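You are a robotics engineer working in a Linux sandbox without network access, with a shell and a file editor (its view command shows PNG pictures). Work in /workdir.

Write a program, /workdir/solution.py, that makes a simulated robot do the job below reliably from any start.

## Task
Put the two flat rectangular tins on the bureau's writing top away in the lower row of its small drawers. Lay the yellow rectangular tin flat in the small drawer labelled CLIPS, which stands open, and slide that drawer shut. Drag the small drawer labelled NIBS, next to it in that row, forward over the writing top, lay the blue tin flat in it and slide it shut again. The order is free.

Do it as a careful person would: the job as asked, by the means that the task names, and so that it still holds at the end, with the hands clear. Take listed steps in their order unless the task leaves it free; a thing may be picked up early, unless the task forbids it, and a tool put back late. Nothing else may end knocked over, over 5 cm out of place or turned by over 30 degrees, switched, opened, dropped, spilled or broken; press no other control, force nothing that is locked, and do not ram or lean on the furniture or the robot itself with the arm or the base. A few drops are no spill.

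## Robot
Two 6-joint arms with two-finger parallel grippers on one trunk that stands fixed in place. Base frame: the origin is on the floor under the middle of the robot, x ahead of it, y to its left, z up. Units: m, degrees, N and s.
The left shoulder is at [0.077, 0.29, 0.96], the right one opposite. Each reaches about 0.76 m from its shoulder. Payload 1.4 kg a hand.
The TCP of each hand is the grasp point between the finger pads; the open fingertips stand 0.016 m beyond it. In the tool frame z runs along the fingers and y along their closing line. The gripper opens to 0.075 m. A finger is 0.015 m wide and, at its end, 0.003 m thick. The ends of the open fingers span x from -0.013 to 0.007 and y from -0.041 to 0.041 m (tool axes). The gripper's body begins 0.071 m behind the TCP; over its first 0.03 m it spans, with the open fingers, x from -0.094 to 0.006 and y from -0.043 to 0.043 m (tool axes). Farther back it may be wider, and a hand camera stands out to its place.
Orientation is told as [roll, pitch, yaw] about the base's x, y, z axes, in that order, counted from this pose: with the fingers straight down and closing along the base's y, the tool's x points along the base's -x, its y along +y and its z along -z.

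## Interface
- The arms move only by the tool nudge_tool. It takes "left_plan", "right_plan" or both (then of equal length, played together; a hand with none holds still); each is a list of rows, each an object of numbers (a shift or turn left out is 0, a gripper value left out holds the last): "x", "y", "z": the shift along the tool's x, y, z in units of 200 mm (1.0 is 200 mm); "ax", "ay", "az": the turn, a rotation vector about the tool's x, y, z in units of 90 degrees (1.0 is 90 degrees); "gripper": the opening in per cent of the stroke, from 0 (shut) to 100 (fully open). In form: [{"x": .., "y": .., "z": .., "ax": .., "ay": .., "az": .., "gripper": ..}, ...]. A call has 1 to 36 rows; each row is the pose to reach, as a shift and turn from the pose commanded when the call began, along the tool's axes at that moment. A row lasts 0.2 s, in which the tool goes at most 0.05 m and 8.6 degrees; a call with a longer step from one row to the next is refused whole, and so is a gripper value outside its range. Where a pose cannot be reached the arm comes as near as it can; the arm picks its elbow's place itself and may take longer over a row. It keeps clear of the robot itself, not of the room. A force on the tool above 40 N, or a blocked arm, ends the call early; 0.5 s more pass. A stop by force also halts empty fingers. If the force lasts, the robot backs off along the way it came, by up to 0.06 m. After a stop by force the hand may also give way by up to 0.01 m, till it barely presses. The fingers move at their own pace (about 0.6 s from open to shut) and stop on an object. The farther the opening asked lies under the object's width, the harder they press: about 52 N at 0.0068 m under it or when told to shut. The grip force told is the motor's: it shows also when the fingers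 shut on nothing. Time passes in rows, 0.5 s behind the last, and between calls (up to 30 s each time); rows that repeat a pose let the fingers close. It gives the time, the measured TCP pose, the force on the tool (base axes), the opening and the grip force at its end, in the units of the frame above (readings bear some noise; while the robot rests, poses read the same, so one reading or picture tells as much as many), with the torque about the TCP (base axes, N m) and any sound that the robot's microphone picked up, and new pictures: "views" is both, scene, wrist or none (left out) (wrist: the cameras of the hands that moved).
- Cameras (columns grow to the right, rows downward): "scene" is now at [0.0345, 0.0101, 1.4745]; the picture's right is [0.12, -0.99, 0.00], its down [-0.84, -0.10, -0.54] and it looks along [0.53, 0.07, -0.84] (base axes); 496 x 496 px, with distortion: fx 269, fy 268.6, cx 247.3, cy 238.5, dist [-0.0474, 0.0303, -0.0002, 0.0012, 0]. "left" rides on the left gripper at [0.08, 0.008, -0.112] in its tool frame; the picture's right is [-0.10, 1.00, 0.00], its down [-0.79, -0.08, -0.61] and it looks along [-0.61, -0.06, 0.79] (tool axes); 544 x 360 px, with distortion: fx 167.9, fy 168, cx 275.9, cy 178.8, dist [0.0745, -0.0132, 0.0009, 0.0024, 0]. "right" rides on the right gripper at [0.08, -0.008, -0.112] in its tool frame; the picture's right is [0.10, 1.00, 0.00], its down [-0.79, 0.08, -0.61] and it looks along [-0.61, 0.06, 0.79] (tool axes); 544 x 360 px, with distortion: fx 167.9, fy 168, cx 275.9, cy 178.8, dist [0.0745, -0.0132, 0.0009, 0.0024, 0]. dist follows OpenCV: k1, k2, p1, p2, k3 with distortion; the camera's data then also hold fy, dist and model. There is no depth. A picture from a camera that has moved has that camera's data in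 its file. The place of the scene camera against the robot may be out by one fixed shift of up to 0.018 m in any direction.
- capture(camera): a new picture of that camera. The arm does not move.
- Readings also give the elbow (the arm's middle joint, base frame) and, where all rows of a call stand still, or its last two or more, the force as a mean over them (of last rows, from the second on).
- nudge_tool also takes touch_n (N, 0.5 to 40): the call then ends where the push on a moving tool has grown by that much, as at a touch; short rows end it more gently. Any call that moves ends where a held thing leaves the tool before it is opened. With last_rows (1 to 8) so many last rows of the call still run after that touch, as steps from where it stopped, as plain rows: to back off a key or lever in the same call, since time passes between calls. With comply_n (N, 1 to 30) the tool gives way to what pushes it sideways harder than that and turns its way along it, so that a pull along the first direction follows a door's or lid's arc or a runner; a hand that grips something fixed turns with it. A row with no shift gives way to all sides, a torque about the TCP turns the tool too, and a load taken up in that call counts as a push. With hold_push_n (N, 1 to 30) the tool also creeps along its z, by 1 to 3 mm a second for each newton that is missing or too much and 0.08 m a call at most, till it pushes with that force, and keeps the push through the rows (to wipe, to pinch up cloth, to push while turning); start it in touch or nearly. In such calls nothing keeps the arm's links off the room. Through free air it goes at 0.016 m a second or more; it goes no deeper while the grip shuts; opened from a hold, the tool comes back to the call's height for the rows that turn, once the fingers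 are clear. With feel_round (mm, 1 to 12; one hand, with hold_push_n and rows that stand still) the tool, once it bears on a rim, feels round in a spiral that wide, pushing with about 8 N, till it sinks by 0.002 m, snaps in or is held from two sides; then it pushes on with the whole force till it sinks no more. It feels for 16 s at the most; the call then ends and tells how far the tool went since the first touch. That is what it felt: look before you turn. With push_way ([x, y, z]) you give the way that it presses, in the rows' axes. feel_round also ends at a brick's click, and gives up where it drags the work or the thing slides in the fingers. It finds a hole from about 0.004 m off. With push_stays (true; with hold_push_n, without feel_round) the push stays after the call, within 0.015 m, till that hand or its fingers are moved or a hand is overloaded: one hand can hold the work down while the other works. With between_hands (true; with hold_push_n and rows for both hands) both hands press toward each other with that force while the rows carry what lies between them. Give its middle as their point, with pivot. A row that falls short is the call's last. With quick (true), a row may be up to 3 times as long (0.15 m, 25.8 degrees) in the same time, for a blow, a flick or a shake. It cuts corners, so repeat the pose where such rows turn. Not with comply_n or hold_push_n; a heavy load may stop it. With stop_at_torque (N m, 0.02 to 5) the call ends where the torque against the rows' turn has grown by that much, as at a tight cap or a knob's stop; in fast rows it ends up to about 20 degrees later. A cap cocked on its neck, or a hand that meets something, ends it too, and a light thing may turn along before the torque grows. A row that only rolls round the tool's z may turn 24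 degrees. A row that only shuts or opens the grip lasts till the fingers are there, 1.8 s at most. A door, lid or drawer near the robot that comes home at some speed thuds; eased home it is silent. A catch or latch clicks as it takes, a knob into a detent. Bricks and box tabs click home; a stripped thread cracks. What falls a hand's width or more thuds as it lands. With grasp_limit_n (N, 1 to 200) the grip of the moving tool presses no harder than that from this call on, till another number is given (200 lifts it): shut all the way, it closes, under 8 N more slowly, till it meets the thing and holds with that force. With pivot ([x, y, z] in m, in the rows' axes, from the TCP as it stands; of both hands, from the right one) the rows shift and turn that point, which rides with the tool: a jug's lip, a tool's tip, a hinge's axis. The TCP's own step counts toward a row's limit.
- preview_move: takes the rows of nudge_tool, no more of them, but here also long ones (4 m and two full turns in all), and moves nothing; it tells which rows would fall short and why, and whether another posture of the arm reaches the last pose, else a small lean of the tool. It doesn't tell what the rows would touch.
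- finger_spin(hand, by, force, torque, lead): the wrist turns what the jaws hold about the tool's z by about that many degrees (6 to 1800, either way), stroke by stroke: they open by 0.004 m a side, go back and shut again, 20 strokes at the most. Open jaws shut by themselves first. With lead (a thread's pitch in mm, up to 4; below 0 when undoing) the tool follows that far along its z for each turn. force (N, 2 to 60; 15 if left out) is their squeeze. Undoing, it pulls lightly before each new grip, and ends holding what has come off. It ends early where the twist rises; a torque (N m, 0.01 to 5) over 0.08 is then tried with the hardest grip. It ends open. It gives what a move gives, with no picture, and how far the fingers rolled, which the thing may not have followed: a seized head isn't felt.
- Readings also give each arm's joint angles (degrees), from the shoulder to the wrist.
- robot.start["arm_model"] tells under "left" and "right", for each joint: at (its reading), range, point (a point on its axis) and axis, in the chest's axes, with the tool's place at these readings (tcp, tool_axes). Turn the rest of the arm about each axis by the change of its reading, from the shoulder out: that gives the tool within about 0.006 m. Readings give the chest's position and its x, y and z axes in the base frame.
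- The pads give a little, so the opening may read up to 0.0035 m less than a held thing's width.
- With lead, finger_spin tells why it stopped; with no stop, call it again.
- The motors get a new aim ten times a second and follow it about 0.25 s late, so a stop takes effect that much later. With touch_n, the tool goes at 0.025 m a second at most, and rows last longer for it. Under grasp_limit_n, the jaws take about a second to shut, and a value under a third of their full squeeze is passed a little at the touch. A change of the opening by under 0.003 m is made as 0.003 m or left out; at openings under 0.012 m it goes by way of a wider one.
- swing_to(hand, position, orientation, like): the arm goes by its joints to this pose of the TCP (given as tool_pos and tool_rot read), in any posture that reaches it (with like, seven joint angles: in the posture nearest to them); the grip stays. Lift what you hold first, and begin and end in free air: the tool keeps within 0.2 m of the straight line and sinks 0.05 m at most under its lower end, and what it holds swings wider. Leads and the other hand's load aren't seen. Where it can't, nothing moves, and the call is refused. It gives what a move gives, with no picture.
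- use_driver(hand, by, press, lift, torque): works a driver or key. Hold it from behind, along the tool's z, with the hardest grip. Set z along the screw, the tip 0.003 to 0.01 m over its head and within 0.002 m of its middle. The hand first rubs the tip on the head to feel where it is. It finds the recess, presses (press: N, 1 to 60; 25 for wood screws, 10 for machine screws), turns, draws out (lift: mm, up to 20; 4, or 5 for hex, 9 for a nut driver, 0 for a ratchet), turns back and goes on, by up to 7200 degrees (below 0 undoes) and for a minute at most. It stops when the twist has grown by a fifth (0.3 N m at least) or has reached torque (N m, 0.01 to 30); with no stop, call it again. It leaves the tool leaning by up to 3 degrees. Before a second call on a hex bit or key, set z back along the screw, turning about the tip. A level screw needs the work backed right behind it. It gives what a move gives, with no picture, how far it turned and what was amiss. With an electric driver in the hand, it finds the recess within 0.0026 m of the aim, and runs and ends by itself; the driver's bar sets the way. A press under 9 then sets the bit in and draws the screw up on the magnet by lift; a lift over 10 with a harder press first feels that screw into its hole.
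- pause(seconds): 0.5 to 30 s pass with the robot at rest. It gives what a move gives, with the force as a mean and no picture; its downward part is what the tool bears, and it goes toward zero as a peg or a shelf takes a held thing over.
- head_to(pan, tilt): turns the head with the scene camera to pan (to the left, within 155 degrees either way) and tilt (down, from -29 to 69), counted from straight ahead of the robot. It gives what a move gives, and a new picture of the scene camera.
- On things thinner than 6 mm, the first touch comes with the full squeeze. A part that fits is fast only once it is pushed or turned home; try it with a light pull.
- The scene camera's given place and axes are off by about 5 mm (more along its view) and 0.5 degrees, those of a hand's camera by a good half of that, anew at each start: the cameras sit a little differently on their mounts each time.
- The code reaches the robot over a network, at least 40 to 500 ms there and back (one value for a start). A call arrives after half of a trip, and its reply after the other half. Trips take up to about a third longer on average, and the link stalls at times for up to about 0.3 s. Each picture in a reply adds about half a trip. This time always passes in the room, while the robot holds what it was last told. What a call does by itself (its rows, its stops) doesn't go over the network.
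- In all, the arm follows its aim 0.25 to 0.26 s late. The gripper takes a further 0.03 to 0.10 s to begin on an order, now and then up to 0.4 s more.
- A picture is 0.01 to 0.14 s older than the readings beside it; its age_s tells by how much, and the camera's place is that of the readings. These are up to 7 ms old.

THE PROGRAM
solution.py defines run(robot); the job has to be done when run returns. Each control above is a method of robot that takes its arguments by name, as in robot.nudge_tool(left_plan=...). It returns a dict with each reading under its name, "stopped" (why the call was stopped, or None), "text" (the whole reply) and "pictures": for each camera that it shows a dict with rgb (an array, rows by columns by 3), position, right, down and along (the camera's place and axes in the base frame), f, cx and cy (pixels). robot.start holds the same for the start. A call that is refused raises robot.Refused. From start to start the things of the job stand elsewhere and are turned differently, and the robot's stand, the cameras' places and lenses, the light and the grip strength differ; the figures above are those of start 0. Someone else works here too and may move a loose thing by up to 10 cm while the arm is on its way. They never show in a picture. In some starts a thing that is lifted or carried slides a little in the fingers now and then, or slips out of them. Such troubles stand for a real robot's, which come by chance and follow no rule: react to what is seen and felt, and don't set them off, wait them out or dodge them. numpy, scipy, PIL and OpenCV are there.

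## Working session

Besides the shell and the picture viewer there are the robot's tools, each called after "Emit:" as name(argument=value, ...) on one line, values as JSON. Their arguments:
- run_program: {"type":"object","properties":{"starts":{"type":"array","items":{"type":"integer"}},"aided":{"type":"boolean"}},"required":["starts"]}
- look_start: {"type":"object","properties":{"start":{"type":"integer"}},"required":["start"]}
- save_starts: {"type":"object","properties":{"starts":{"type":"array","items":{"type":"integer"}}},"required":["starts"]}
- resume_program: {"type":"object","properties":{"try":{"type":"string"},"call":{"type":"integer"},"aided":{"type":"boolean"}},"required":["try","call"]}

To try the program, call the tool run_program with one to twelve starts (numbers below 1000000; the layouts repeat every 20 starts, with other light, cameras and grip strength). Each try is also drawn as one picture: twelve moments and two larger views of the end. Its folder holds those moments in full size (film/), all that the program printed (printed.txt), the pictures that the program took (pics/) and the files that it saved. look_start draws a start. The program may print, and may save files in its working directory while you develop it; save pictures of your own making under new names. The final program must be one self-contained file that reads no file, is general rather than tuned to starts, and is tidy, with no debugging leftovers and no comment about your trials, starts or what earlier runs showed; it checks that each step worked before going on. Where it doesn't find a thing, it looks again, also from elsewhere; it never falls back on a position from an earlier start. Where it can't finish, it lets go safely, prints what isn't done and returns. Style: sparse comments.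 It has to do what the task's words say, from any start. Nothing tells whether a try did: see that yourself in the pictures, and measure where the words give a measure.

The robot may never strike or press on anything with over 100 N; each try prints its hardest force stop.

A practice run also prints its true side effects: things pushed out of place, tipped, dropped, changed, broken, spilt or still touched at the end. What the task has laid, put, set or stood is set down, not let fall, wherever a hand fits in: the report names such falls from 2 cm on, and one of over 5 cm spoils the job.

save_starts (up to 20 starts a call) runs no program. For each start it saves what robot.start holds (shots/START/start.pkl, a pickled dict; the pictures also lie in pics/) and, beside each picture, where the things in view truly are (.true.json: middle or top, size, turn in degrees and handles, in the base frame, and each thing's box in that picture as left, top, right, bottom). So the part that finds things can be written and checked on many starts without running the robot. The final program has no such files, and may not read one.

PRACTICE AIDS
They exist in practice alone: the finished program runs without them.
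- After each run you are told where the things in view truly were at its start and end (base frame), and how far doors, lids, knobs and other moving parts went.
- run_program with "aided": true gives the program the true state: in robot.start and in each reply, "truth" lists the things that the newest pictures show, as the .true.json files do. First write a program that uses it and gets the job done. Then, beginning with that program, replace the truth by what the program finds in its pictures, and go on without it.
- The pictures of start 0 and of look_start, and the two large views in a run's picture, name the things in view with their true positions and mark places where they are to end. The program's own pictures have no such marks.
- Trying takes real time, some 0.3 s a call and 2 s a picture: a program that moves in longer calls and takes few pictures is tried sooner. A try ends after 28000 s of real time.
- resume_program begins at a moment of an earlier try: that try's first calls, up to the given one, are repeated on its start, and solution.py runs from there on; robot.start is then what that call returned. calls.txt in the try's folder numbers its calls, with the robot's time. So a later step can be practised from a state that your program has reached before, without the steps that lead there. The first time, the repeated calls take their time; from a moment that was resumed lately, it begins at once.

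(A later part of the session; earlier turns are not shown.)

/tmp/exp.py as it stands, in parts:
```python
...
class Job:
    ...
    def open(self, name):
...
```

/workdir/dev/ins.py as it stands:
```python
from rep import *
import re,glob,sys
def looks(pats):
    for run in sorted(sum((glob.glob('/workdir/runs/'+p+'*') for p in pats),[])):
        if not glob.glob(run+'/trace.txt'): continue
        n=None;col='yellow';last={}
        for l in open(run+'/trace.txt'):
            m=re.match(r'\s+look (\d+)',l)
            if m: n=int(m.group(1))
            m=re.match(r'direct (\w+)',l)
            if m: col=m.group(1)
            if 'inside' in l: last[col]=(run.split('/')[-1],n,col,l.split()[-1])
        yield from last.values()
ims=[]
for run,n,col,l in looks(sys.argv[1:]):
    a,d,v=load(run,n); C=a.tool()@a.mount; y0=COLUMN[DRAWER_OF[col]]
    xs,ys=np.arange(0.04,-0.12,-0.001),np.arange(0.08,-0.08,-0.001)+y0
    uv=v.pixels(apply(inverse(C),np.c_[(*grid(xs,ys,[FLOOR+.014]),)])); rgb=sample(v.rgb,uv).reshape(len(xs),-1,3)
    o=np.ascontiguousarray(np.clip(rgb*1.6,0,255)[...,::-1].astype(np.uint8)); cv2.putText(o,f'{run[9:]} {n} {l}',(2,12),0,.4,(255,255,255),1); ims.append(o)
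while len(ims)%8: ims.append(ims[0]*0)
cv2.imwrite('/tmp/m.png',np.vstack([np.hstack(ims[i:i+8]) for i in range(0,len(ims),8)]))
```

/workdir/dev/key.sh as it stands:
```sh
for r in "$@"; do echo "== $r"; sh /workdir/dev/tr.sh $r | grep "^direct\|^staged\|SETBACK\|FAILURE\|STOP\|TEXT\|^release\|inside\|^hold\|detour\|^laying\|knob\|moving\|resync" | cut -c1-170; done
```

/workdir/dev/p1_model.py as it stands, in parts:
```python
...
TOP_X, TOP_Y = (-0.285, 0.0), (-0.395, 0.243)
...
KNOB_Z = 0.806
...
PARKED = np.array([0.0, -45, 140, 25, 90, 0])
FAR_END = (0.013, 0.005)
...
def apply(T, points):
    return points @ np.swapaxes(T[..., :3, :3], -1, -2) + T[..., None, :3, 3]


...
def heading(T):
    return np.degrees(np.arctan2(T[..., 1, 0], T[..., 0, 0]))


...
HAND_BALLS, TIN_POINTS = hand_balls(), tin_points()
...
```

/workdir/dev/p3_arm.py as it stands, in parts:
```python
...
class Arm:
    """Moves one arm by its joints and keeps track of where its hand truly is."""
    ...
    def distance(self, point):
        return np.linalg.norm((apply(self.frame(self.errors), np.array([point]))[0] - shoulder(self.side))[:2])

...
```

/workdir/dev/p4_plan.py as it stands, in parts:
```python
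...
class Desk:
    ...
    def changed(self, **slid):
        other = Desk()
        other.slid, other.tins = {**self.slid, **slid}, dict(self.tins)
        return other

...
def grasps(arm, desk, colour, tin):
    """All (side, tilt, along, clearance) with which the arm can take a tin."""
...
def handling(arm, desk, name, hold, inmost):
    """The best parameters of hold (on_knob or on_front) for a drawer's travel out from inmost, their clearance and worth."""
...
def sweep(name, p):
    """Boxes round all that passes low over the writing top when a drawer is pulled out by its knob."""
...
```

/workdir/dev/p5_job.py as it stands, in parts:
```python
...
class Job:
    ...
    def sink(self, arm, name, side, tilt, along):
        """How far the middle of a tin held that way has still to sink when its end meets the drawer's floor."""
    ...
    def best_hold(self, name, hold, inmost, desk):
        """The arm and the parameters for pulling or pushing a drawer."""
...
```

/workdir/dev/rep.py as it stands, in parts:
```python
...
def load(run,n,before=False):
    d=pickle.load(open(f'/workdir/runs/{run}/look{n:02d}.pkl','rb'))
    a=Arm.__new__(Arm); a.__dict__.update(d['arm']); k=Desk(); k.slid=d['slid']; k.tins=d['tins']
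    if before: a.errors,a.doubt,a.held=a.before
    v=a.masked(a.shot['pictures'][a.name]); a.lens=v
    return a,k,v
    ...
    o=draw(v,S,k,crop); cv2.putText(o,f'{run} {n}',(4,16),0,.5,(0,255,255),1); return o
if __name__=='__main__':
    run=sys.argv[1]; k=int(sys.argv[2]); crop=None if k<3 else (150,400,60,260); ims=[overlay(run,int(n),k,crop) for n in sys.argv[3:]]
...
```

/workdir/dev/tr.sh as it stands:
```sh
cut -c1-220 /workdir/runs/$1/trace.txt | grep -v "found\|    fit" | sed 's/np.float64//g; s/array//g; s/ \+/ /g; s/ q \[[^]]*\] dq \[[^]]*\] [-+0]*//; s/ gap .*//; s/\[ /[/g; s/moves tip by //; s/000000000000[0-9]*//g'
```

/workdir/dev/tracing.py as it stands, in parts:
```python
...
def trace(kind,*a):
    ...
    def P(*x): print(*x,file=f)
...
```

Emit:
run_program(starts=[24,27,28,29,30,31,33,34,36,37,38,40])

```text
start 24: the program ran to its end; ended at 349 s after 153 calls; force stops 0; side effects: none; picture: runs/021_start24/film.png
truly, at the start (base frame, m): paper clip tin middle [0.601, 0.07, 0.782], turned 77.0 degrees; clips drawer middle [0.708, 0.086, 0.812], slid to 0.112 (shut 0.0, open 0.112); nibs drawer middle [0.82, -0.064, 0.812], slid to 0.0 (shut 0.0, open 0.112); nib tin middle [0.576, -0.091, 0.782], turned 5.0 degrees; polishing block middle [0.536, -0.33, 0.792], turned -80.0 degrees; beeswax tin middle [0.696, -0.33, 0.787], turned -90.0 degrees; top bureau drawer middle [0.657, -0.14, 0.648], slid to 0.0 (shut 0.0, open 0.304)
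truly, at the end (base frame, m): clips drawer middle [0.82, 0.086, 0.812], slid to -0.0 (shut 0.0, open 0.112); nibs drawer middle [0.82, -0.064, 0.812], slid to -0.0 (shut 0.0, open 0.112); nib tin middle [0.832, -0.072, 0.8], turned -90.0 degrees; polishing block middle [0.536, -0.33, 0.792], turned -80.0 degrees; beeswax tin middle [0.696, -0.33, 0.787], turned -90.0 degrees; label pad middle [0.65, 0.5, 0.807], turned 0.0 degrees
truly, parts that move: clips drawer slides from 0 (shut) to 112 (open) mm: 112 at the start, -0 to 112 on the way, -0 at the end; nibs drawer slides from 0 (shut) to 112 (open) mm: 0 at the start, 0 to 112 on the way, -0 at the end; top bureau drawer slides from 0 (shut) to 304 (open) mm: 0 at the start, 0 to 0 on the way, 0 at the end; receipts drawer slides from 0 (shut) to 112 (open) mm: 0 at the start, 0 to 0 on the way, 0 at the end; bills drawer slides from 0 (shut) to 112 (open) mm: 0 at the start, 0 to 0 on the way, 0 at the end; recipes drawer slides from 0 (shut) to 112 (open) mm: 0 at the start, 0 to 0 on the way, 0 at the end; sealing wax drawer slides from 0 (shut) to 112 (open) mm: 0 at the start, 0 to 0 on the way, 0 at the end; left cookbook cupboard door turns from 0 (shut) to 100 (open) degrees: 0 at the start, 0 to 0 on the way, 0 at the end

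start 27: the program ran to its end; ended at 341 s after 152 calls; force stops 0; side effects: none; picture: runs/021_start27/film.png
truly, at the start (base frame, m): paper clip tin middle [0.559, -0.271, 0.782], turned -48.0 degrees; clips drawer middle [0.632, -0.44, 0.812], slid to 0.112 (shut 0.0, open 0.112); nibs drawer middle [0.605, -0.625, 0.812], slid to 0.0 (shut 0.0, open 0.112); nib tin middle [0.442, -0.407, 0.782], turned 120.0 degrees; polishing block middle [0.255, -0.651, 0.792], turned -125.0 degrees; top bureau drawer middle [0.436, -0.563, 0.648], slid to 0.0 (shut 0.0, open 0.304); beeswax tin middle [0.33, -0.725, 0.787], turned -135.0 degrees; receipts drawer middle [0.605, -0.625, 0.897], slid to 0.0 (shut 0.0, open 0.112); recipes drawer middle [0.499, -0.731, 0.897], slid to 0.0 (shut 0.0, open 0.112); sealing wax drawer middle [0.499, -0.731, 0.812], slid to 0.0 (shut 0.0, open 0.112); soups tin middle [0.621, -0.652, 1.051], turned -130.0 degrees; bills drawer middle [0.711, -0.519, 0.897], slid to 0.0 (shut 0.0, open 0.112)
truly, at the end (base frame, m): paper clip tin middle [0.711, -0.521, 0.8], turned -125.0 degrees; clips drawer middle [0.711, -0.519, 0.812], slid to -0.0 (shut 0.0, open 0.112); nibs drawer middle [0.605, -0.625, 0.812], slid to -0.0 (shut 0.0, open 0.112); receipts drawer middle [0.605, -0.625, 0.897], slid to 0.0 (shut 0.0, open 0.112); left cookbook cupboard door middle [0.612, -0.525, 1.287], turned to 0.0 degrees (shut 0.0, open 100.0)
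truly, parts that move: clips drawer slides from 0 (shut) to 112 (open) mm: 112 at the start, -0 to 112 on the way, -0 at the end; nibs drawer slides from 0 (shut) to 112 (open) mm: 0 at the start, 0 to 112 on the way, -0 at the end; top bureau drawer slides from 0 (shut) to 304 (open) mm: 0 at the start, 0 to 0 on the way, 0 at the end; receipts drawer slides from 0 (shut) to 112 (open) mm: 0 at the start, 0 to 0 on the way, 0 at the end; recipes drawer slides from 0 (shut) to 112 (open) mm: 0 at the start, 0 to 0 on the way, 0 at the end; sealing wax drawer slides from 0 (shut) to 112 (open) mm: 0 at the start, 0 to 0 on the way, 0 at the end; bills drawer slides from 0 (shut) to 112 (open) mm: 0 at the start, 0 to 0 on the way, 0 at the end; left cookbook cupboard door turns from 0 (shut) to 100 (open) degrees: 0 at the start, 0 to 0 on the way, 0 at the end

start 28: the program ran to its end; ended at 350 s after 135 calls; force stops 0; side effects: none; picture: runs/021_start28/film.png
truly, at the start (base frame, m): paper clip tin middle [0.572, -0.406, 0.782], turned -164.0 degrees; pigeon clips top [0.686, -0.54, 0.794], turned -90.0 degrees; clips drawer middle [0.686, -0.508, 0.812], slid to 0.112 (shut 0.0, open 0.112); nibs drawer middle [0.536, -0.62, 0.812], slid to 0.0 (shut 0.0, open 0.112); nib tin middle [0.538, -0.322, 0.782], turned 115.0 degrees; polishing block middle [0.27, -0.403, 0.792], turned -170.0 degrees; beeswax tin middle [0.27, -0.496, 0.787], turned 180.0 degrees; coins drawer middle [0.236, -0.62, 0.897], slid to 0.0 (shut 0.0, open 0.112); recipes drawer middle [0.386, -0.62, 0.897], slid to 0.0 (shut 0.0, open 0.112); spare keys drawer middle [0.236, -0.62, 0.812], slid to 0.0 (shut 0.0, open 0.112); sealing wax drawer middle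 [0.386, -0.62, 0.812], slid to 0.0 (shut 0.0, open 0.112); jams tin middle [0.392, -0.651, 1.051], turned 178.0 degrees; top bureau drawer middle [0.46, -0.457, 0.648], slid to 0.0 (shut 0.0, open 0.304); receipts drawer middle [0.536, -0.62, 0.897], slid to 0.0 (shut 0.0, open 0.112); right cookbook cupboard door middle [0.308, -0.554, 1.287], turned to 0.0 degrees (shut 0.0, open 100.0)
truly, at the end (base frame, m): paper clip tin middle [0.692, -0.625, 0.8], turned -164.0 degrees; clips drawer middle [0.686, -0.62, 0.812], slid to -0.0 (shut 0.0, open 0.112); nibs drawer middle [0.536, -0.62, 0.812], slid to -0.0 (shut 0.0, open 0.112); polishing block middle [0.27, -0.403, 0.792], turned -170.0 degrees; beeswax tin middle [0.27, -0.496, 0.787], turned 180.0 degrees; recipes drawer middle [0.386, -0.62, 0.897], slid to 0.0 (shut 0.0, open 0.112); jams tin middle [0.392, -0.651, 1.051], turned 178.0 degrees; bread tin middle [0.266, -0.652, 1.051], turned 167.0 degrees; right cookbook cupboard door middle [0.308, -0.554, 1.287], turned to 0.0 degrees (shut 0.0, open 100.0); sealing wax drawer middle [0.386, -0.62, 0.812], slid to 0.0 (shut 0.0, open 0.112); spare keys drawer middle [0.236, -0.62, 0.812], slid to 0.0 (shut 0.0, open 0.112); receipts drawer middle [0.536, -0.62, 0.897], slid to 0.0 (shut 0.0, open 0.112); top bureau drawer middle [0.46, -0.457, 0.648], slid to 0.0 (shut 0.0, open 0.304); mocha cup middle [0.341, -0.636, 1.307], turned 129.0 degrees
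truly, parts that move: clips drawer slides from 0 (shut) to 112 (open) mm: 112 at the start, -0 to 112 on the way, -0 at the end; nibs drawer slides from 0 (shut) to 112 (open) mm: 0 at the start, 0 to 109.9 on the way, -0 at the end; coins drawer slides from 0 (shut) to 112 (open) mm: 0 at the start, 0 to 0 on the way, 0 at the end; recipes drawer slides from 0 (shut) to 112 (open) mm: 0 at the start, 0 to 0 on the way, 0 at the end; spare keys drawer slides from 0 (shut) to 112 (open) mm: 0 at the start, 0 to 0 on the way, 0 at the end; sealing wax drawer slides from 0 (shut) to 112 (open) mm: 0 at the start, 0 to 0 on the way, 0 at the end; top bureau drawer slides from 0 (shut) to 304 (open) mm: 0 at the start, 0 to 0 on the way, 0 at the end; receipts drawer slides from 0 (shut) to 112 (open) mm: 0 at the start, 0 to 0 on the way, 0 at the end

start 29: the program ran to its end; ended at 312 s after 120 calls; force stops 0; side effects: none; picture: runs/021_start29/film.png
truly, at the start (base frame, m): paper clip tin middle [0.468, 0.198, 0.782], turned -38.0 degrees; pigeon clips top [0.69, 0.136, 0.794], turned 0.0 degrees; clips drawer middle [0.658, 0.136, 0.812], slid to 0.112 (shut 0.0, open 0.112); nibs drawer middle [0.77, -0.014, 0.812], slid to 0.0 (shut 0.0, open 0.112); nib tin middle [0.553, 0.077, 0.782], turned -86.0 degrees; polishing block middle [0.516, -0.257, 0.792], turned -80.0 degrees; label pad middle [0.6, 0.55, 0.807], turned 0.0 degrees
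truly, at the end (base frame, m): clips drawer middle [0.77, 0.136, 0.812], slid to -0.0 (shut 0.0, open 0.112); nibs drawer middle [0.77, -0.014, 0.812], slid to -0.0 (shut 0.0, open 0.112); pigeon nibs top [0.803, -0.014, 0.794], turned 0.0 degrees; polishing block middle [0.516, -0.257, 0.792], turned -80.0 degrees; beeswax tin middle [0.646, -0.28, 0.787], turned -90.0 degrees; label pad middle [0.6, 0.55, 0.807], turned 0.0 degrees
truly, parts that move: clips drawer slides from 0 (shut) to 112 (open) mm: 112 at the start, -0 to 112 on the way, -0 at the end; nibs drawer slides from 0 (shut) to 112 (open) mm: 0 at the start, 0 to 112 on the way, -0 at the end; receipts drawer slides from 0 (shut) to 112 (open) mm: 0 at the start, 0 to 0 on the way, 0 at the end; bills drawer slides from 0 (shut) to 112 (open) mm: 0 at the start, 0 to 0 on the way, 0 at the end; top bureau drawer slides from 0 (shut) to 304 (open) mm: 0 at the start, 0 to 0 on the way, 0 at the end; recipes drawer slides from 0 (shut) to 112 (open) mm: 0 at the start, 0 to 0 on the way, 0 at the end; sealing wax drawer slides from 0 (shut) to 112 (open) mm: 0 at the start, 0 to 0 on the way, 0 at the end; left cookbook cupboard door turns from 0 (shut) to 100 (open) degrees: 0 at the start, 0 to 0 on the way, 0 at the end

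start 30: the program ran to its end; ended at 317 s after 132 calls; force stops 0; side effects: nib tin on the floor; nib tin was dropped, not set down; nib tin was let fall 74 cm into its place; picture: runs/021_start30/film.png
truly, at the start (base frame, m): paper clip tin middle [0.512, 0.088, 0.782], turned -178.0 degrees; pigeon clips top [0.74, 0.086, 0.794], turned 0.0 degrees; clips drawer middle [0.708, 0.086, 0.812], slid to 0.112 (shut 0.0, open 0.112); nibs drawer middle [0.82, -0.064, 0.812], slid to 0.0 (shut 0.0, open 0.112); nib tin middle [0.548, -0.041, 0.782], turned 73.0 degrees; polishing block middle [0.566, -0.278, 0.792], turned -80.0 degrees
truly, at the end (base frame, m): 
truly, parts that move: clips drawer slides from 0 (shut) to 112 (open) mm: 112 at the start, -0 to 112 on the way, -0 at the end; nibs drawer slides from 0 (shut) to 112 (open) mm: 0 at the start, 0 to 112 on the way, 112 at the end; bills drawer slides from 0 (shut) to 112 (open) mm: 0 at the start, 0 to 0 on the way, 0 at the end; receipts drawer slides from 0 (shut) to 112 (open) mm: 0 at the start, 0 to 0 on the way, 0 at the end; top bureau drawer slides from 0 (shut) to 304 (open) mm: 0 at the start, 0 to 0 on the way, 0 at the end; recipes drawer slides from 0 (shut) to 112 (open) mm: 0 at the start, 0 to 0 on the way, 0 at the end; sealing wax drawer slides from 0 (shut) to 112 (open) mm: 0 at the start, 0 to 0 on the way, 0 at the end; left cookbook cupboard door turns from 0 (shut) to 100 (open) degrees: 0 at the start, 0 to 0 on the way, 0 at the end
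Trouble: the blue tin is not seen
Trouble: the blue tin is not seen
Not done: the blue tin is not seen lying in the NIBS drawer.
Not done: the NIBS drawer is not shut.

start 31: the program ran to its end; ended at 271 s after 113 calls; force stops 0; side effects: none; picture: runs/021_start31/film.png
truly, at the start (base frame, m): paper clip tin middle [0.456, 0.236, 0.782], turned 86.0 degrees; pigeon clips top [0.69, 0.236, 0.794], turned 0.0 degrees; clips drawer middle [0.658, 0.236, 0.812], slid to 0.112 (shut 0.0, open 0.112); nibs drawer middle [0.77, 0.086, 0.812], slid to 0.0 (shut 0.0, open 0.112); nib tin middle [0.539, 0.057, 0.782], turned 78.0 degrees; polishing block middle [0.562, -0.18, 0.792], turned -80.0 degrees; beeswax tin middle [0.646, -0.18, 0.787], turned -90.0 degrees
truly, at the end (base frame, m): clips drawer middle [0.77, 0.236, 0.812], slid to -0.0 (shut 0.0, open 0.112); nibs drawer middle [0.77, 0.086, 0.812], slid to -0.0 (shut 0.0, open 0.112); polishing block middle [0.562, -0.18, 0.792], turned -80.0 degrees; beeswax tin middle [0.646, -0.18, 0.787], turned -90.0 degrees
truly, parts that move: clips drawer slides from 0 (shut) to 112 (open) mm: 112 at the start, -0 to 112 on the way, -0 at the end; nibs drawer slides from 0 (shut) to 112 (open) mm: 0 at the start, 0 to 108.3 on the way, -0 at the end; receipts drawer slides from 0 (shut) to 112 (open) mm: 0 at the start, 0 to 0 on the way, 0 at the end; bills drawer slides from 0 (shut) to 112 (open) mm: 0 at the start, 0 to 0 on the way, 0 at the end; top bureau drawer slides from 0 (shut) to 304 (open) mm: 0 at the start, 0 to 0 on the way, 0 at the end; recipes drawer slides from 0 (shut) to 112 (open) mm: 0 at the start, 0 to 0 on the way, 0 at the end; sealing wax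 drawer slides from 0 (shut) to 112 (open) mm: 0 at the start, 0 to 0 on the way, 0 at the end; middle bureau drawer slides from 0 (shut) to 304 (open) mm: 0 at the start, 0 to 0 on the way, 0 at the end

start 33: the program ran to its end; ended at 282 s after 125 calls; force stops 0; side effects: none; picture: runs/021_start33/film.png
truly, at the start (base frame, m): paper clip tin middle [0.565, 0.111, 0.782], turned -66.0 degrees; pigeon clips top [0.74, 0.086, 0.794], turned 0.0 degrees; clips drawer middle [0.708, 0.086, 0.812], slid to 0.112 (shut 0.0, open 0.112); nibs drawer middle [0.82, -0.064, 0.812], slid to 0.0 (shut 0.0, open 0.112); nib tin middle [0.591, 0.014, 0.782], turned 149.0 degrees; polishing block middle [0.566, -0.3, 0.792], turned -80.0 degrees; beeswax tin middle [0.696, -0.33, 0.787], turned -90.0 degrees; top bureau drawer middle [0.657, -0.14, 0.648], slid to 0.0 (shut 0.0, open 0.304)
truly, at the end (base frame, m): clips drawer middle [0.82, 0.086, 0.812], slid to -0.0 (shut 0.0, open 0.112); nibs drawer middle [0.82, -0.064, 0.812], slid to -0.0 (shut 0.0, open 0.112); nib tin middle [0.838, -0.065, 0.8], turned 106.0 degrees; polishing block middle [0.566, -0.3, 0.792], turned -80.0 degrees; label pad middle [0.65, 0.5, 0.807], turned 0.0 degrees; beeswax tin middle [0.696, -0.33, 0.787], turned -90.0 degrees
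truly, parts that move: clips drawer slides from 0 (shut) to 112 (open) mm: 112 at the start, -0 to 112 on the way, -0 at the end; nibs drawer slides from 0 (shut) to 112 (open) mm: 0 at the start, 0 to 112 on the way, -0 at the end; top bureau drawer slides from 0 (shut) to 304 (open) mm: 0 at the start, 0 to 0 on the way, 0 at the end; bills drawer slides from 0 (shut) to 112 (open) mm: 0 at the start, 0 to 0 on the way, 0 at the end; receipts drawer slides from 0 (shut) to 112 (open) mm: 0 at the start, 0 to 0 on the way, 0 at the end; recipes drawer slides from 0 (shut) to 112 (open) mm: 0 at the start, 0 to 0 on the way, 0 at the end; sealing wax drawer slides from 0 (shut) to 112 (open) mm: 0 at the start, 0 to 0 on the way, 0 at the end; middle bureau drawer slides from 0 (shut) to 304 (open) mm: 0 at the start, 0 to 0 on the way, 0 at the end

start 34: the program ran to its end; ended at 323 s after 145 calls; force stops 0; side effects: none; picture: runs/021_start34/film.png
truly, at the start (base frame, m): paper clip tin middle [0.529, -0.108, 0.782], turned 46.0 degrees; pigeon clips top [0.74, -0.114, 0.794], turned 0.0 degrees; clips drawer middle [0.708, -0.114, 0.812], slid to 0.112 (shut 0.0, open 0.112); nibs drawer middle [0.82, -0.264, 0.812], slid to 0.0 (shut 0.0, open 0.112); nib tin middle [0.621, -0.181, 0.782], turned -170.0 degrees
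truly, at the end (base frame, m): paper clip tin middle [0.837, -0.122, 0.8], turned 91.0 degrees; clips drawer middle [0.82, -0.114, 0.812], slid to -0.0 (shut 0.0, open 0.112); nibs drawer middle [0.82, -0.264, 0.812], slid to -0.0 (shut 0.0, open 0.112); label pad middle [0.65, 0.3, 0.807], turned 0.0 degrees; polishing block middle [0.594, -0.53, 0.792], turned -80.0 degrees
truly, parts that move: clips drawer slides from 0 (shut) to 112 (open) mm: 112 at the start, -0 to 112 on the way, -0 at the end; nibs drawer slides from 0 (shut) to 112 (open) mm: 0 at the start, 0 to 112 on the way, -0 at the end; top bureau drawer slides from 0 (shut) to 304 (open) mm: 0 at the start, 0 to 0 on the way, 0 at the end; receipts drawer slides from 0 (shut) to 112 (open) mm: 0 at the start, 0 to 0 on the way, 0 at the end; recipes drawer slides from 0 (shut) to 112 (open) mm: 0 at the start, 0 to 0 on the way, 0 at the end; sealing wax drawer slides from 0 (shut) to 112 (open) mm: 0 at the start, 0 to 0 on the way, 0 at the end; bills drawer slides from 0 (shut) to 112 (open) mm: 0 at the start, 0 to 0 on the way, 0 at the end; coins drawer slides from 0 (shut) to 112 (open) mm: 0 at the start, 0 to 0 on the way, 0 at the end

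start 36: the program ran to its end; ended at 305 s after 137 calls; force stops 0; side effects: none; picture: runs/021_start36/film.png
truly, at the start (base frame, m): paper clip tin middle [0.532, 0.044, 0.782], turned -88.0 degrees; pigeon clips top [0.74, 0.086, 0.794], turned 0.0 degrees; clips drawer middle [0.708, 0.086, 0.812], slid to 0.112 (shut 0.0, open 0.112); nibs drawer middle [0.82, -0.064, 0.812], slid to 0.0 (shut 0.0, open 0.112); nib tin middle [0.553, -0.034, 0.782], turned 56.0 degrees; polishing block middle [0.566, -0.282, 0.792], turned -80.0 degrees
truly, at the end (base frame, m): clips drawer middle [0.82, 0.086, 0.812], slid to -0.0 (shut 0.0, open 0.112); nibs drawer middle [0.82, -0.064, 0.812], slid to -0.0 (shut 0.0, open 0.112); nib tin middle [0.848, -0.074, 0.8], turned 88.0 degrees; polishing block middle [0.566, -0.282, 0.792], turned -80.0 degrees; beeswax tin middle [0.696, -0.33, 0.787], turned -90.0 degrees; label pad middle [0.65, 0.5, 0.807], turned 0.0 degrees
truly, parts that move: clips drawer slides from 0 (shut) to 112 (open) mm: 112 at the start, -0 to 112 on the way, -0 at the end; nibs drawer slides from 0 (shut) to 112 (open) mm: 0 at the start, 0 to 112 on the way, -0 at the end; bills drawer slides from 0 (shut) to 112 (open) mm: 0 at the start, 0 to 0 on the way, 0 at the end; receipts drawer slides from 0 (shut) to 112 (open) mm: 0 at the start, 0 to 0 on the way, 0 at the end; top bureau drawer slides from 0 (shut) to 304 (open) mm: 0 at the start, 0 to 0 on the way, 0 at the end; recipes drawer slides from 0 (shut) to 112 (open) mm: 0 at the start, 0 to 0 on the way, 0 at the end; sealing wax drawer slides from 0 (shut) to 112 (open) mm: 0 at the start, 0 to 0 on the way, 0 at the end; left cookbook cupboard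 door turns from 0 (shut) to 100 (open) degrees: 0 at the start, 0 to 0 on the way, 0 at the end

start 37: the program ran to its end; ended at 385 s after 170 calls; force stops 0; side effects: none; picture: runs/021_start37/film.png
truly, at the start (base frame, m): paper clip tin middle [0.574, 0.121, 0.782], turned 62.0 degrees; pigeon clips top [0.74, 0.086, 0.794], turned 0.0 degrees; clips drawer middle [0.708, 0.086, 0.812], slid to 0.112 (shut 0.0, open 0.112); nibs drawer middle [0.82, -0.064, 0.812], slid to 0.0 (shut 0.0, open 0.112); nib tin middle [0.527, -0.039, 0.782], turned -70.0 degrees; polishing block middle [0.605, -0.33, 0.792], turned -80.0 degrees
truly, at the end (base frame, m): clips drawer middle [0.82, 0.086, 0.812], slid to -0.0 (shut 0.0, open 0.112); nibs drawer middle [0.82, -0.064, 0.812], slid to -0.0 (shut 0.0, open 0.112); nib tin middle [0.828, -0.082, 0.8], turned -88.0 degrees; polishing block middle [0.605, -0.33, 0.792], turned -80.0 degrees; beeswax tin middle [0.696, -0.33, 0.787], turned -90.0 degrees; label pad middle [0.65, 0.5, 0.807], turned 0.0 degrees
truly, parts that move: clips drawer slides from 0 (shut) to 112 (open) mm: 112 at the start, -0 to 112 on the way, -0 at the end; nibs drawer slides from 0 (shut) to 112 (open) mm: 0 at the start, 0 to 112 on the way, -0 at the end; bills drawer slides from 0 (shut) to 112 (open) mm: 0 at the start, 0 to 0 on the way, 0 at the end; receipts drawer slides from 0 (shut) to 112 (open) mm: 0 at the start, 0 to 0 on the way, 0 at the end; top bureau drawer slides from 0 (shut) to 304 (open) mm: 0 at the start, 0 to 0 on the way, 0 at the end; recipes drawer slides from 0 (shut) to 112 (open) mm: 0 at the start, 0 to 0 on the way, 0 at the end; sealing wax drawer slides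 from 0 (shut) to 112 (open) mm: 0 at the start, 0 to 0 on the way, 0 at the end; middle bureau drawer slides from 0 (shut) to 304 (open) mm: 0 at the start, 0 to 0 on the way, 0 at the end

start 38: the program ran to its end; ended at 390 s after 172 calls; force stops 0; side effects: none; picture: runs/021_start38/film.png
truly, at the start (base frame, m): paper clip tin middle [0.558, 0.077, 0.782], turned 159.0 degrees; pigeon clips top [0.74, 0.086, 0.794], turned 0.0 degrees; clips drawer middle [0.708, 0.086, 0.812], slid to 0.112 (shut 0.0, open 0.112); nibs drawer middle [0.82, -0.064, 0.812], slid to 0.0 (shut 0.0, open 0.112); nib tin middle [0.547, -0.084, 0.782], turned 26.0 degrees; polishing block middle [0.566, -0.285, 0.792], turned -80.0 degrees; beeswax tin middle [0.696, -0.33, 0.787], turned -90.0 degrees; top bureau drawer middle [0.657, -0.14, 0.648], slid to 0.0 (shut 0.0, open 0.304)
truly, at the end (base frame, m): clips drawer middle [0.82, 0.086, 0.812], slid to -0.0 (shut 0.0, open 0.112); nibs drawer middle [0.82, -0.064, 0.812], slid to -0.0 (shut 0.0, open 0.112); nib tin middle [0.825, -0.085, 0.8], turned 97.0 degrees; polishing block middle [0.566, -0.285, 0.792], turned -80.0 degrees; beeswax tin middle [0.696, -0.33, 0.787], turned -90.0 degrees; label pad middle [0.65, 0.5, 0.807], turned 0.0 degrees
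truly, parts that move: clips drawer slides from 0 (shut) to 112 (open) mm: 112 at the start, -0 to 112 on the way, -0 at the end; nibs drawer slides from 0 (shut) to 112 (open) mm: 0 at the start, 0 to 112 on the way, -0 at the end; top bureau drawer slides from 0 (shut) to 304 (open) mm: 0 at the start, 0 to 0 on the way, 0 at the end; receipts drawer slides from 0 (shut) to 112 (open) mm: 0 at the start, 0 to 0 on the way, 0 at the end; bills drawer slides from 0 (shut) to 112 (open) mm: 0 at the start, 0 to 0 on the way, 0 at the end; recipes drawer slides from 0 (shut) to 112 (open) mm: 0 at the start, 0 to 0 on the way, 0 at the end; sealing wax drawer slides from 0 (shut) to 112 (open) mm: 0 at the start, 0 to 0 on the way, 0 at the end; middle bureau drawer slides from 0 (shut) to 304 (open) mm: 0 at the start, 0 to 0 on the way, 0 at the end

start 40: the program ran to its end; ended at 319 s after 125 calls; force stops 0; side effects: none; picture: runs/021_start40/film.png
truly, at the start (base frame, m): paper clip tin middle [0.601, 0.007, 0.782], turned -70.0 degrees; clips drawer middle [0.708, 0.086, 0.812], slid to 0.112 (shut 0.0, open 0.112); nibs drawer middle [0.82, -0.064, 0.812], slid to 0.0 (shut 0.0, open 0.112); nib tin middle [0.603, -0.123, 0.782], turned 127.0 degrees; polishing block middle [0.541, -0.33, 0.792], turned -80.0 degrees
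truly, at the end (base frame, m): clips drawer middle [0.82, 0.086, 0.812], slid to -0.0 (shut 0.0, open 0.112); nibs drawer middle [0.82, -0.064, 0.812], slid to -0.0 (shut 0.0, open 0.112); nib tin middle [0.85, -0.082, 0.8], turned 95.0 degrees; polishing block middle [0.541, -0.33, 0.792], turned -80.0 degrees; label pad middle [0.65, 0.5, 0.807], turned 0.0 degrees; beeswax tin middle [0.696, -0.33, 0.787], turned -90.0 degrees
truly, parts that move: clips drawer slides from 0 (shut) to 112 (open) mm: 112 at the start, -0 to 112 on the way, -0 at the end; nibs drawer slides from 0 (shut) to 112 (open) mm: 0 at the start, 0 to 112 on the way, -0 at the end; top bureau drawer slides from 0 (shut) to 304 (open) mm: 0 at the start, 0 to 0 on the way, 0 at the end; receipts drawer slides from 0 (shut) to 112 (open) mm: 0 at the start, 0 to 0 on the way, 0 at the end; bills drawer slides from 0 (shut) to 112 (open) mm: 0 at the start, 0 to 0 on the way, 0 at the end; recipes drawer slides from 0 (shut) to 112 (open) mm: 0 at the start, 0 to 0 on the way, 0 at the end; sealing wax drawer slides from 0 (shut) to 112 (open) mm: 0 at the start, 0 to 0 on the way, 0 at the end; middle bureau drawer slides from 0 (shut) to 304 (open) mm: 0 at the start, 0 to 0 on the way, 0 at the end
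```

```bash
cd /workdir; cat > dev/k2.sh <<'E'
for r in "$@"; do for d in /workdir/runs/$r*; do b=$(basename $d); cat $d/printed.txt; sh /workdir/dev/key.sh $b | grep -v "resync\|^hold\|changed by as much\|thud\|knob 0.02\|inside True" | sed 's/; the commanded.*//; s/stopped in //; s/[()]//g' | cut -c1-110 | uniq | tr '\n' '|'; echo; done; done
E
sh dev/k2.sh 021; n=$(grep -n "SETBACK" runs/021_start30/trace.txt | tail -1 | cut -d: -f1); sed -n "$((n-45)),$((n+3))p" runs/021_start30/trace.txt | grep -v "   fit\|found" | cut -c1-200; cd dev; python3 ins.py 021
```

```text
== 021_start24|direct yellow 33.8 left 0, 40.0, 0.002999999999999999 False|staged 22.9 left 0, 35.0, -0.007 [-230., 190.], 0|direct yellow 22.9 left 0, 15.0, 0.013 False|laying [-39.7 169.1 842.8] 23.2|release [-0.8 -0.4 1. ] [-46.1 168.7 825.2]|direct blue 28.6 right 3, 25.0, 0.005 True|staged 24.9 right 0, 35.0, -0.015 [-230., 115.], 45|direct blue 24.9 right 0, 30.0, 0.013 False|laying [-43. -17.3 842.5] 25.6|release [-0.9 -0.1 -2.9] [-50.6 -17.3 823.7]| inside False|
== 021_start27|direct yellow 1.1 right 2, 40.0, 0.013 False|laying [-46.2 140. 835.1] 7.9|release [-1. 0.1 -0.7] [-49.9 141. 808.2]| inside False|direct blue 1.1 right 0, 40.0, 0.013 True|staged 5.5 right 0, 5.0, -0.007 [-215., 65.], 75|direct blue 1.1 right 0, 40.0, 0.013 True|staged 5.5 right 0, 5.0, -0.007 [-215., 90.], 75|direct blue 1.1 right 0, 40.0, 0.013 False|laying [-37.4 0.7 813.8] 1.1|release [-1.5 -0. 0.1] [-47.3 0.6 802.2]|
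== 021_start28|direct yellow 18.1 right 0, 25.0, 0.013 False|laying [-45.6 158.8 836.6] 20.8|release [1.8 -0.9 -1.6] [-51.7 159.4 820.1]|direct blue 1.1 right 2, 40.0, 0.013 True|staged 5.5 right 2, 5.0, -0.007 [-230., -85.], -30|direct blue 3.7 right 2, 35.0, 0.013 False|laying [-33. 6.4 817.1] 4.9|release [-0.2 -0.2 1.8] [-41.8 6.2 807.7]|
== 021_start29|direct yellow 1.1 left 0, 40.0, 0.013 False|laying [-36.1 152.4 812.2] 1.5|release [-0.8 -0.4 -0.9] [-44.2 151.9 801.6]|direct blue 8.7 right 0, 40.0, 0.013 True|staged 8.2 left 0, 15.0, -0.007 [-230., 115.], 30|direct blue 7.5 right 0, 35.0, 0.013 False|laying [-30.6 -8. 821.1] 5.1|release [1.6 1.7 2.6] [-39. -6. 808.6]|
Trouble: the blue tin is not seen
Trouble: the blue tin is not seen
Not done: the blue tin is not seen lying in the NIBS drawer.
Not done: the NIBS drawer is not shut.
== 021_start30|direct yellow 13.9 left 0, 25.0, 0.013 False|laying [-26.5 160.5 831.8] 13.5| STOP row 7 left hand: the held thing left the tool|SETBACK the tin slipped out of the fingers|direct yellow 13.9 left 0, 25.0, 0.013 False|laying [-26.5 160.2 830.9] 13.5|release [0.3 -1.2 1.6] [-30.8 158.9 816.1]|direct blue 26.4 right 0, 30.0, 0.013 True|staged inf None None False|direct blue 25.2 right 0, 25.0, 0.013 False|SETBACK the tin is not seen where it lay| inside False|FAILURE the blue tin is not seen| inside False|FAILURE the blue tin is not seen|
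== 021_start31|direct yellow 1.1 left 0, 40.0, 0.013 False|laying [-37.4 154.6 815.6] 1.1|release [-1. -0.4 1.2] [-47.7 154.2 803.3]|direct blue 1.9 left 0, 35.0, 0.002999999999999999 True|staged 5.5 left 0, 15.0, -0.007 [-215., -85.], -30|SETBACK the tin lies elsewhere now|direct blue 0.7 left 0, 40.0, 0.013 True|staged 5.5 left 0, 5.0, -0.007 [-230., 115.], -15|direct blue 0.7 left 0, 40.0, 0.013 False|laying [-29.5 8.2 819.9] 4.0|release [-0.9 -0.2 0.3] [-38.2 7.9 805.4]|
== 021_start33|direct yellow 13.6 left 0, 25.0, 0.013 False|laying [-41.6 166.9 837.8] 21.0|release [-0.7 -0.8 -0.5] [-49.6 166.1 821.5]|direct blue 36.9 right 0, 40.0, 0.002999999999999999 True|staged inf None None False|direct blue 36.9 right 0, 40.0, 0.002999999999999999 False|staged 23.1 right 0, 40.0, -0.007 [-230., -85.], 0|direct blue 23.1 right 0, 10.0, 0.013 False|laying [-42.4 -8.5 842. ] 21.1|release [-0.7 0. 0.1] [-50.1 -7.9 822.1]| inside False|
== 021_start34|direct yellow 10.0 right 0, 30.0, 0.013 False|laying [-28.2 141.8 825.5] 10.0|release [-0.7 0.9 0.8] [-34.4 142.8 811.8]|direct blue 0.4 right 1, 40.0, -0.005 True|staged 3.8 right 1, 20.0, -0.005 [-185., 90.], -90|direct blue -0.2 right 2, 40.0, 0.013 False|SETBACK the tin lies elsewhere now|direct blue -0.2 right 2, 40.0, 0.013 False|SETBACK the tin lies elsewhere now|direct blue -0.2 right 1, 40.0, 0.005 False|laying [-35.5 -0.2 816. ] 0.4|release [-0.4 0.6 1. ] [-37.2 0.4 802.4]|
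== 021_start36|direct yellow 22.7 left 0, 20.0, 0.013 False|laying [-39.3 168.3 840.4] 22.2|release [-0.5 -0.9 -0.8] [-45.9 167.3 822.4]|direct blue 26.3 right 0, 35.0, 0.013 True|staged 16.7 left 0, 40.0, -0.007 [-230., -85.], -45|direct blue 16.7 right 0, 20.0, 0.013 False|laying [-23.9 -10.9 835.3] 16.6|release [-0.1 1.3 1.9] [-28.3 -9.5 819.5]| inside False|
== 021_start37|direct yellow 23.8 left 0, 30.0, 0.013 False|laying [-40.6 167.3 839.9] 22.8|release [-0.4 0. 0.7] [-48.6 167.2 824.6]| still moving|direct blue 22.3 right 0, 20.0, 0.013 True|staged 24.7 left 0, 30.0, -0.007 [-230., 115.], 30|direct blue 24.7 right 0, 30.0, 0.013 False| still moving|direct blue 24.7 right 0, 30.0, 0.013 False|laying [-43.3 -17.5 841.3] 26.4|release [-0.6 -0.6 -2.1] [-49.6 -18. 825.3]| inside False|
== 021_start38|direct yellow 28.7 left 3, 20.0, 0.005 False|staged 20.5 right 0, 35.0, -0.007 [-245., 165.], 90|direct yellow 20.5 left 2, 10.0, 0.013 False|laying [-39.8 167.5 841.4] 21.5|release [1.8 -0.7 5.1] [-42.2 166.7 827.6]| still moving|direct blue 25.9 right 1, 20.0, 0.005 True|staged 13.6 left 0, 35.0, -0.007 [-230., 115.], 15|direct blue 13.6 right 0, 30.0, 0.013 False|laying [-25.8 -9.3 831. ] 15.2|laying [-48.4 -16.6 841. ] 19.2|release [1.1 0.3 1.5] [-49.2 -15.1 821.7]| inside False|
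== 021_start40|direct yellow inf None None False|staged 12.2 right 0, 35.0, -0.007 [-200., 90.], 15|direct yellow 12.2 left 0, 30.0, 0.013 False|laying [-40.1 169.4 841.7] 25.2|release [-1.7 1.1 1.8] [-49.3 170.4 828. ]|direct blue 34.1 right 0, 35.0, 0.002999999999999999 True|staged inf None None False|direct blue 34.1 right 0, 35.0, 0.002999999999999999 False|staged 23.8 right 0, 35.0, -0.007 [-230., -60.], 45|SETBACK the tin lies elsewhere now|direct blue 23.1 right 0, 10.0, 0.013 False|laying [-40.9 -18.4 845. ] 25.0|release [-1.3 -1. -0.7] [-45.9 -19.2 825.3]|
  l t143 at [-435.4  368.7 1022.6] err [-0.8  0.7  1. ] q [ -0. -45. 140.  25.  90.  -0.] dq [-0.  -0.4  0.1  0.   0.2 -0.1] --+-+- F [0.9, -2.4, 1.6] gap 0.0746
  r t148 at [-273.2   73.2  883.3] err [-2.   1.3  1.4] q [ 41.  43.  72.  34. 108.  25.] dq [ 0.1  0.1 -0.7  1.  -0.2  0.6] ++-+++ F [-4.5, -4.4, -0.6] gap 0.075
  fix 85/95 moves tip by [-6.4 11.9 -8.2]
  look 18 at [-279.6   85.1  875.1]
  r t154 at [-62.8  -8.7 816. ] err [-2.1  0.9 -0.7] q [ 17.  65.  80. -42.  92.  68.] dq [ 0.1 -0.2  0.6 -0.2  0.1  0.3] -+-+-- F [-5.3, -0.7, 2.5] gap 0.0419
  fix 71/75 moves tip by [-2.8 -2.4  1.8]
  NIBS -0.2
  look 19 at [-65.6 -11.1 817.8]
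  r t158 at [-43.9  -3.6 809.9] err [-1.7  0.5 -1.4] q [ 17.  71.  70. -37.  92.  69.] dq [ 0.1 -0.1  0.6 -0.4  0.3  0.2] -+-+-+ F [-6.3, -1.4, 2.2] gap 0.0419
  fix 57/59 moves tip by [-0.1 -1.1 -0.2]
  NIBS -0.0
  look 20 at [-43.9  -4.7 809.7]
  r t161 at [-24.3   1.8 809.3] err [-0.5  0.4  3.3] q [ 17.  76.  60. -32.  92.  69.] dq [-0.1 -0.5  0.5 -0.3 -0.4  0.3] 0+-+-- F [-8.4, -1.6, 3.1] gap 0.0419
  r t162 at [-23.1   1.8 810.1] err [0.7 0.4 4.1] q [ 17.  76.  59. -32.  91.  69.] dq [-0.1 -0.2 -0.  -0.2 -0.5  0.2] 000000 F [-4.8, -1.9, 2.0] gap 0.0419
  r t164 at [-23.5   2.7 808.7] err [0.3 1.3 2.7] q [ 17.  76.  59. -32.  92.  69.] dq [ 0.  -0.1 -0.1 -0.1 -0.1  0.5] 000000 F [-4.1, -1.5, 3.9] gap 0.0419
  r t165 at [-22.2   2.1 809.6] err [1.6 0.6 3.7] q [ 17.  76.  59. -32.  92.  69.] dq [-0.   0.  -0.5 -0.  -0.2  0.4] 000000 F [1.8, 0.8, 2.0] gap 0.0419
  knob 0.0211
  r t170 at [-43.4   2.7 807.5] err [1.6 1.2 1.5] q [ 18.  72.  69. -37.  94.  71.] dq [ 0.3  0.1 -0.4  0.3  1.2  2. ] +-+-+- F [11.8, 3.5, -4.2] gap 0.0211
  r t172 at [-64.7   1.7 807.3] err [1.5 0.3 1.3] q [ 18.  68.  78. -42.  94.  71.] dq [ 0.1  0.1 -0.4  0.4  0.5  1.8] +-+--- F [12.1, 4.4, -3.5] gap 0.0211
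  r t175 at [-87.1   2.  806.8] err [0.3 0.5 0.9] q [ 19.  65.  86. -46.  94.  70.] dq [-0.1 -0.1 -0.2  0.5 -0.3  1.1] +-+-+- F [13.6, 5.3, -1.8] gap 0.0211
  r t177 at [-108.1    2.2  807.1] err [0.5 0.8 1.1] q [ 20.  62.  93. -50.  94.  70.] dq [-0.1 -0.2 -0.3  1.  -0.5  0.8] +-+-+- F [12.6, 4.8, -3.5] gap 0.0211
  r t180 at [-129.7    1.7  806.7] err [0.1 0.3 0.7] q [ 21.  59. 100. -54.  95.  70.] dq [-0.1 -0.3 -0.1  1.  -0.3  0.7] +-+-+- F [14.3, 4.0, -1.2] gap 0.0211
  STOP stopped in row 10 (right hand): the force on the tool changed by as much as was asked; the commanded pose now lies on the row's line, as far along as 
  resync
  synced [ 0.3 -0.5  0.1]
  r t182 at [-136.     0.5  806.7] err [0. 0. 0.] q [ 21.  58. 102. -55.  96.  72.] dq [0. 0. 0. 0. 0. 0.] 000000 F [0.2, -0.3, 0.1] gap 0.021
  TEXT ['heard: thud']
  r t188 at [-168.    -9.6  813.1] err [-0.1 -0.1 -3.3] q [ 21.  53. 112. -60.  96.  72.] dq [-0.   0.4 -0.2  0.2 -0.1 -0. ] +-+-++ F [3.4, 0.1, -3.1] gap 0.0421
  fix 74/75 moves tip by [ 0.7 -0.5  0.1]
  CLIPS 0.1
  NIBS 112.8
  look 21 at [-167.3  -10.1  813.2]
direct blue 25.2 right (0, np.float64(25.0), np.float64(0.013)) False
  r t195 at [-219.6   25.5  836.4] err [0.5 0.2 3. ] q [ 32.  62.  43.  56. 110.  47.] dq [-0.1 -0.5  0.3 -0.2 -0.3 -0.2] -+-+-+ F [-2.7, -0.7, 1.3] gap 0.0421
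  fix 48/52 moves tip by [ 0.5  2.5 -1. ]
  look 22 at [-219.3   27.9  835.1]
  spot blue None
  r t200 at [-231.    31.3  857.8] err [-0.4  0.  -2.2] q [ 33.  59.  44.  59. 111.  48.] dq [ 0.   0.2  0.  -0.   0.1  0.2] +-++++ F [6.6, 3.6, 0.6] gap 0.0661
SETBACK the tin is not seen where it lay
  r t204 at [-272.8   71.8  880.4] err [-1.6 -0.1 -1.5] q [ 40.  40.  76.  30. 110.  25.] dq [ 0.1 -0.1  0.4 -0.1 -0.1  0.1] +-+--- F [4.5, 3.0, -0.9] gap 0.075
  fix 120/124 moves tip by [ 0.3 -1.1 -0.4]
  look 23 at [-272.4   70.7  880. ]
```

View /tmp/m.png

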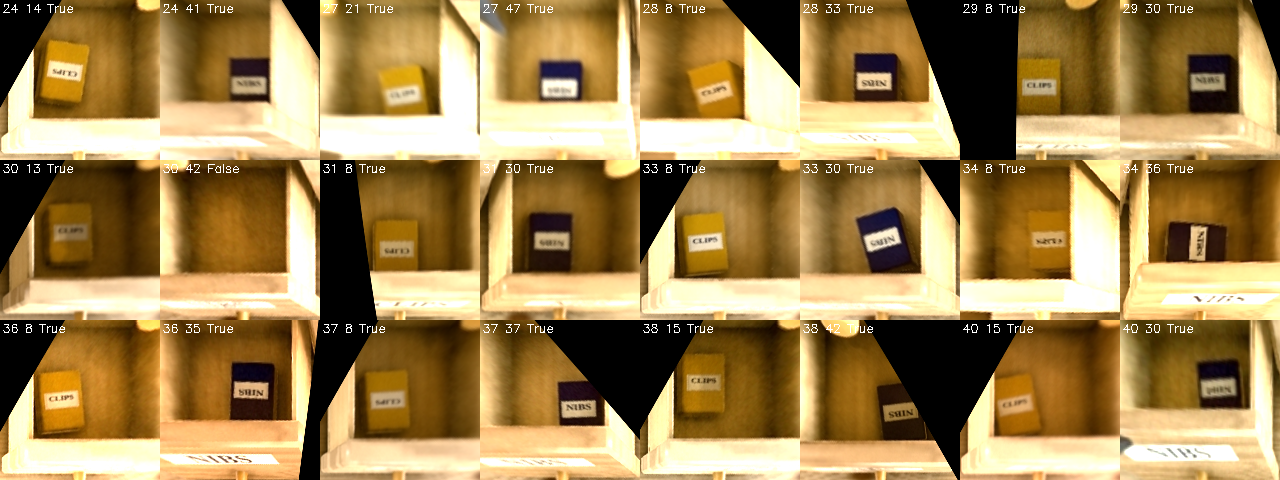

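```bash
cd /workdir/dev; cat > j1.py <<'E'
from rep import *
import re,time
def job(run,n):
    """A Job in the state of look n, with both arms as last seen."""
    J=Job.__new__(Job); J.sinks={}; J.looks=0; J.missed=None; arms={}
    for k in range(1,n+1):
        a,d,v=load(run,k) if k==n or True else None
        arms[a.name]=a
    J.active=a; J.desk=d; d.unsure=set()
    for name,side in(('left',1),('right',-1)):
        if name not in arms:
            b=Arm.__new__(Arm); b.__dict__.update(a.__dict__); b.name,b.side,b.errors,b.located=name,side,np.zeros(10),False; arms[name]=b
        if arms[name] is not a: arms[name].q=PARKED
    J.arms=[arms['left'],arms['right']]
    return J
def look_before(run,pat,which=0):
    n=None; out=[]
    for l in open(f'/workdir/runs/{run}/trace.txt'):
        m=re.match(r'\s+look (\d+)',l)
        if m: n=int(m.group(1))
        if re.match(pat,l): out.append(n)
    return out[which]
if __name__=='__main__':
  ims=[]
  for run in('021_start30','021_start33','021_start40'):
    J=job(run,look_before(run,'staged inf')); bare=J.desk.changed(); del bare.tins['blue']
    for arm in J.arms: print(arm.name,arm.distance((-0.02,0,KNOB_Z)),handling(arm,bare,'NIBS',on_knob,0))
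    arm,hold=J.best_hold('NIBS',on_knob,0,bare); K=sweep('NIBS',hold); tin=J.desk.tins['blue']
    print(run,arm.name,hold,tin[:2,3]*1000,heading(tin),J.desk.slid)
    im=np.zeros((320,660,3),np.uint8); P=lambda x,y:(int(250-y*1000),int(-x*1000+10))
    cv2.rectangle(im,P(TOP_X[0],TOP_Y[0]),P(0,TOP_Y[1]),(60,90,120),-1)
    for b in K: cv2.rectangle(im,P(b[0],b[2]),P(b[1],b[3]),(0,0,255),-1)
    for p in apply(tin,TIN_POINTS): cv2.circle(im,P(*p[:2]),2,(255,100,0),-1)
    ims.append(im)
    for a in J.arms:
        g=grasps(a,J.desk,'blue',tin); print(a.name,len(g),{s:[(int(t),int(al*1000),int(r*1000)) for ss,t,al,r in g if ss==s][::5] for s in range(4)})
        print([round(J.sink(a,'NIBS',0,t,FAR_END[0])*1000,1) for t in(10.,15.,20.,25.,30.)])
  cv2.imwrite('/tmp/m.png',np.vstack(ims))
E
python3 j1.py
```

```text
Traceback (most recent call last):
  File "/workdir/dev/j1.py", line 26, in <module>
    J=job(run,look_before(run,'staged inf')); bare=J.desk.changed(); del bare.tins['blue']
                                                                         ~~~~~~~~~^^^^^^^^
KeyError: 'blue'
```

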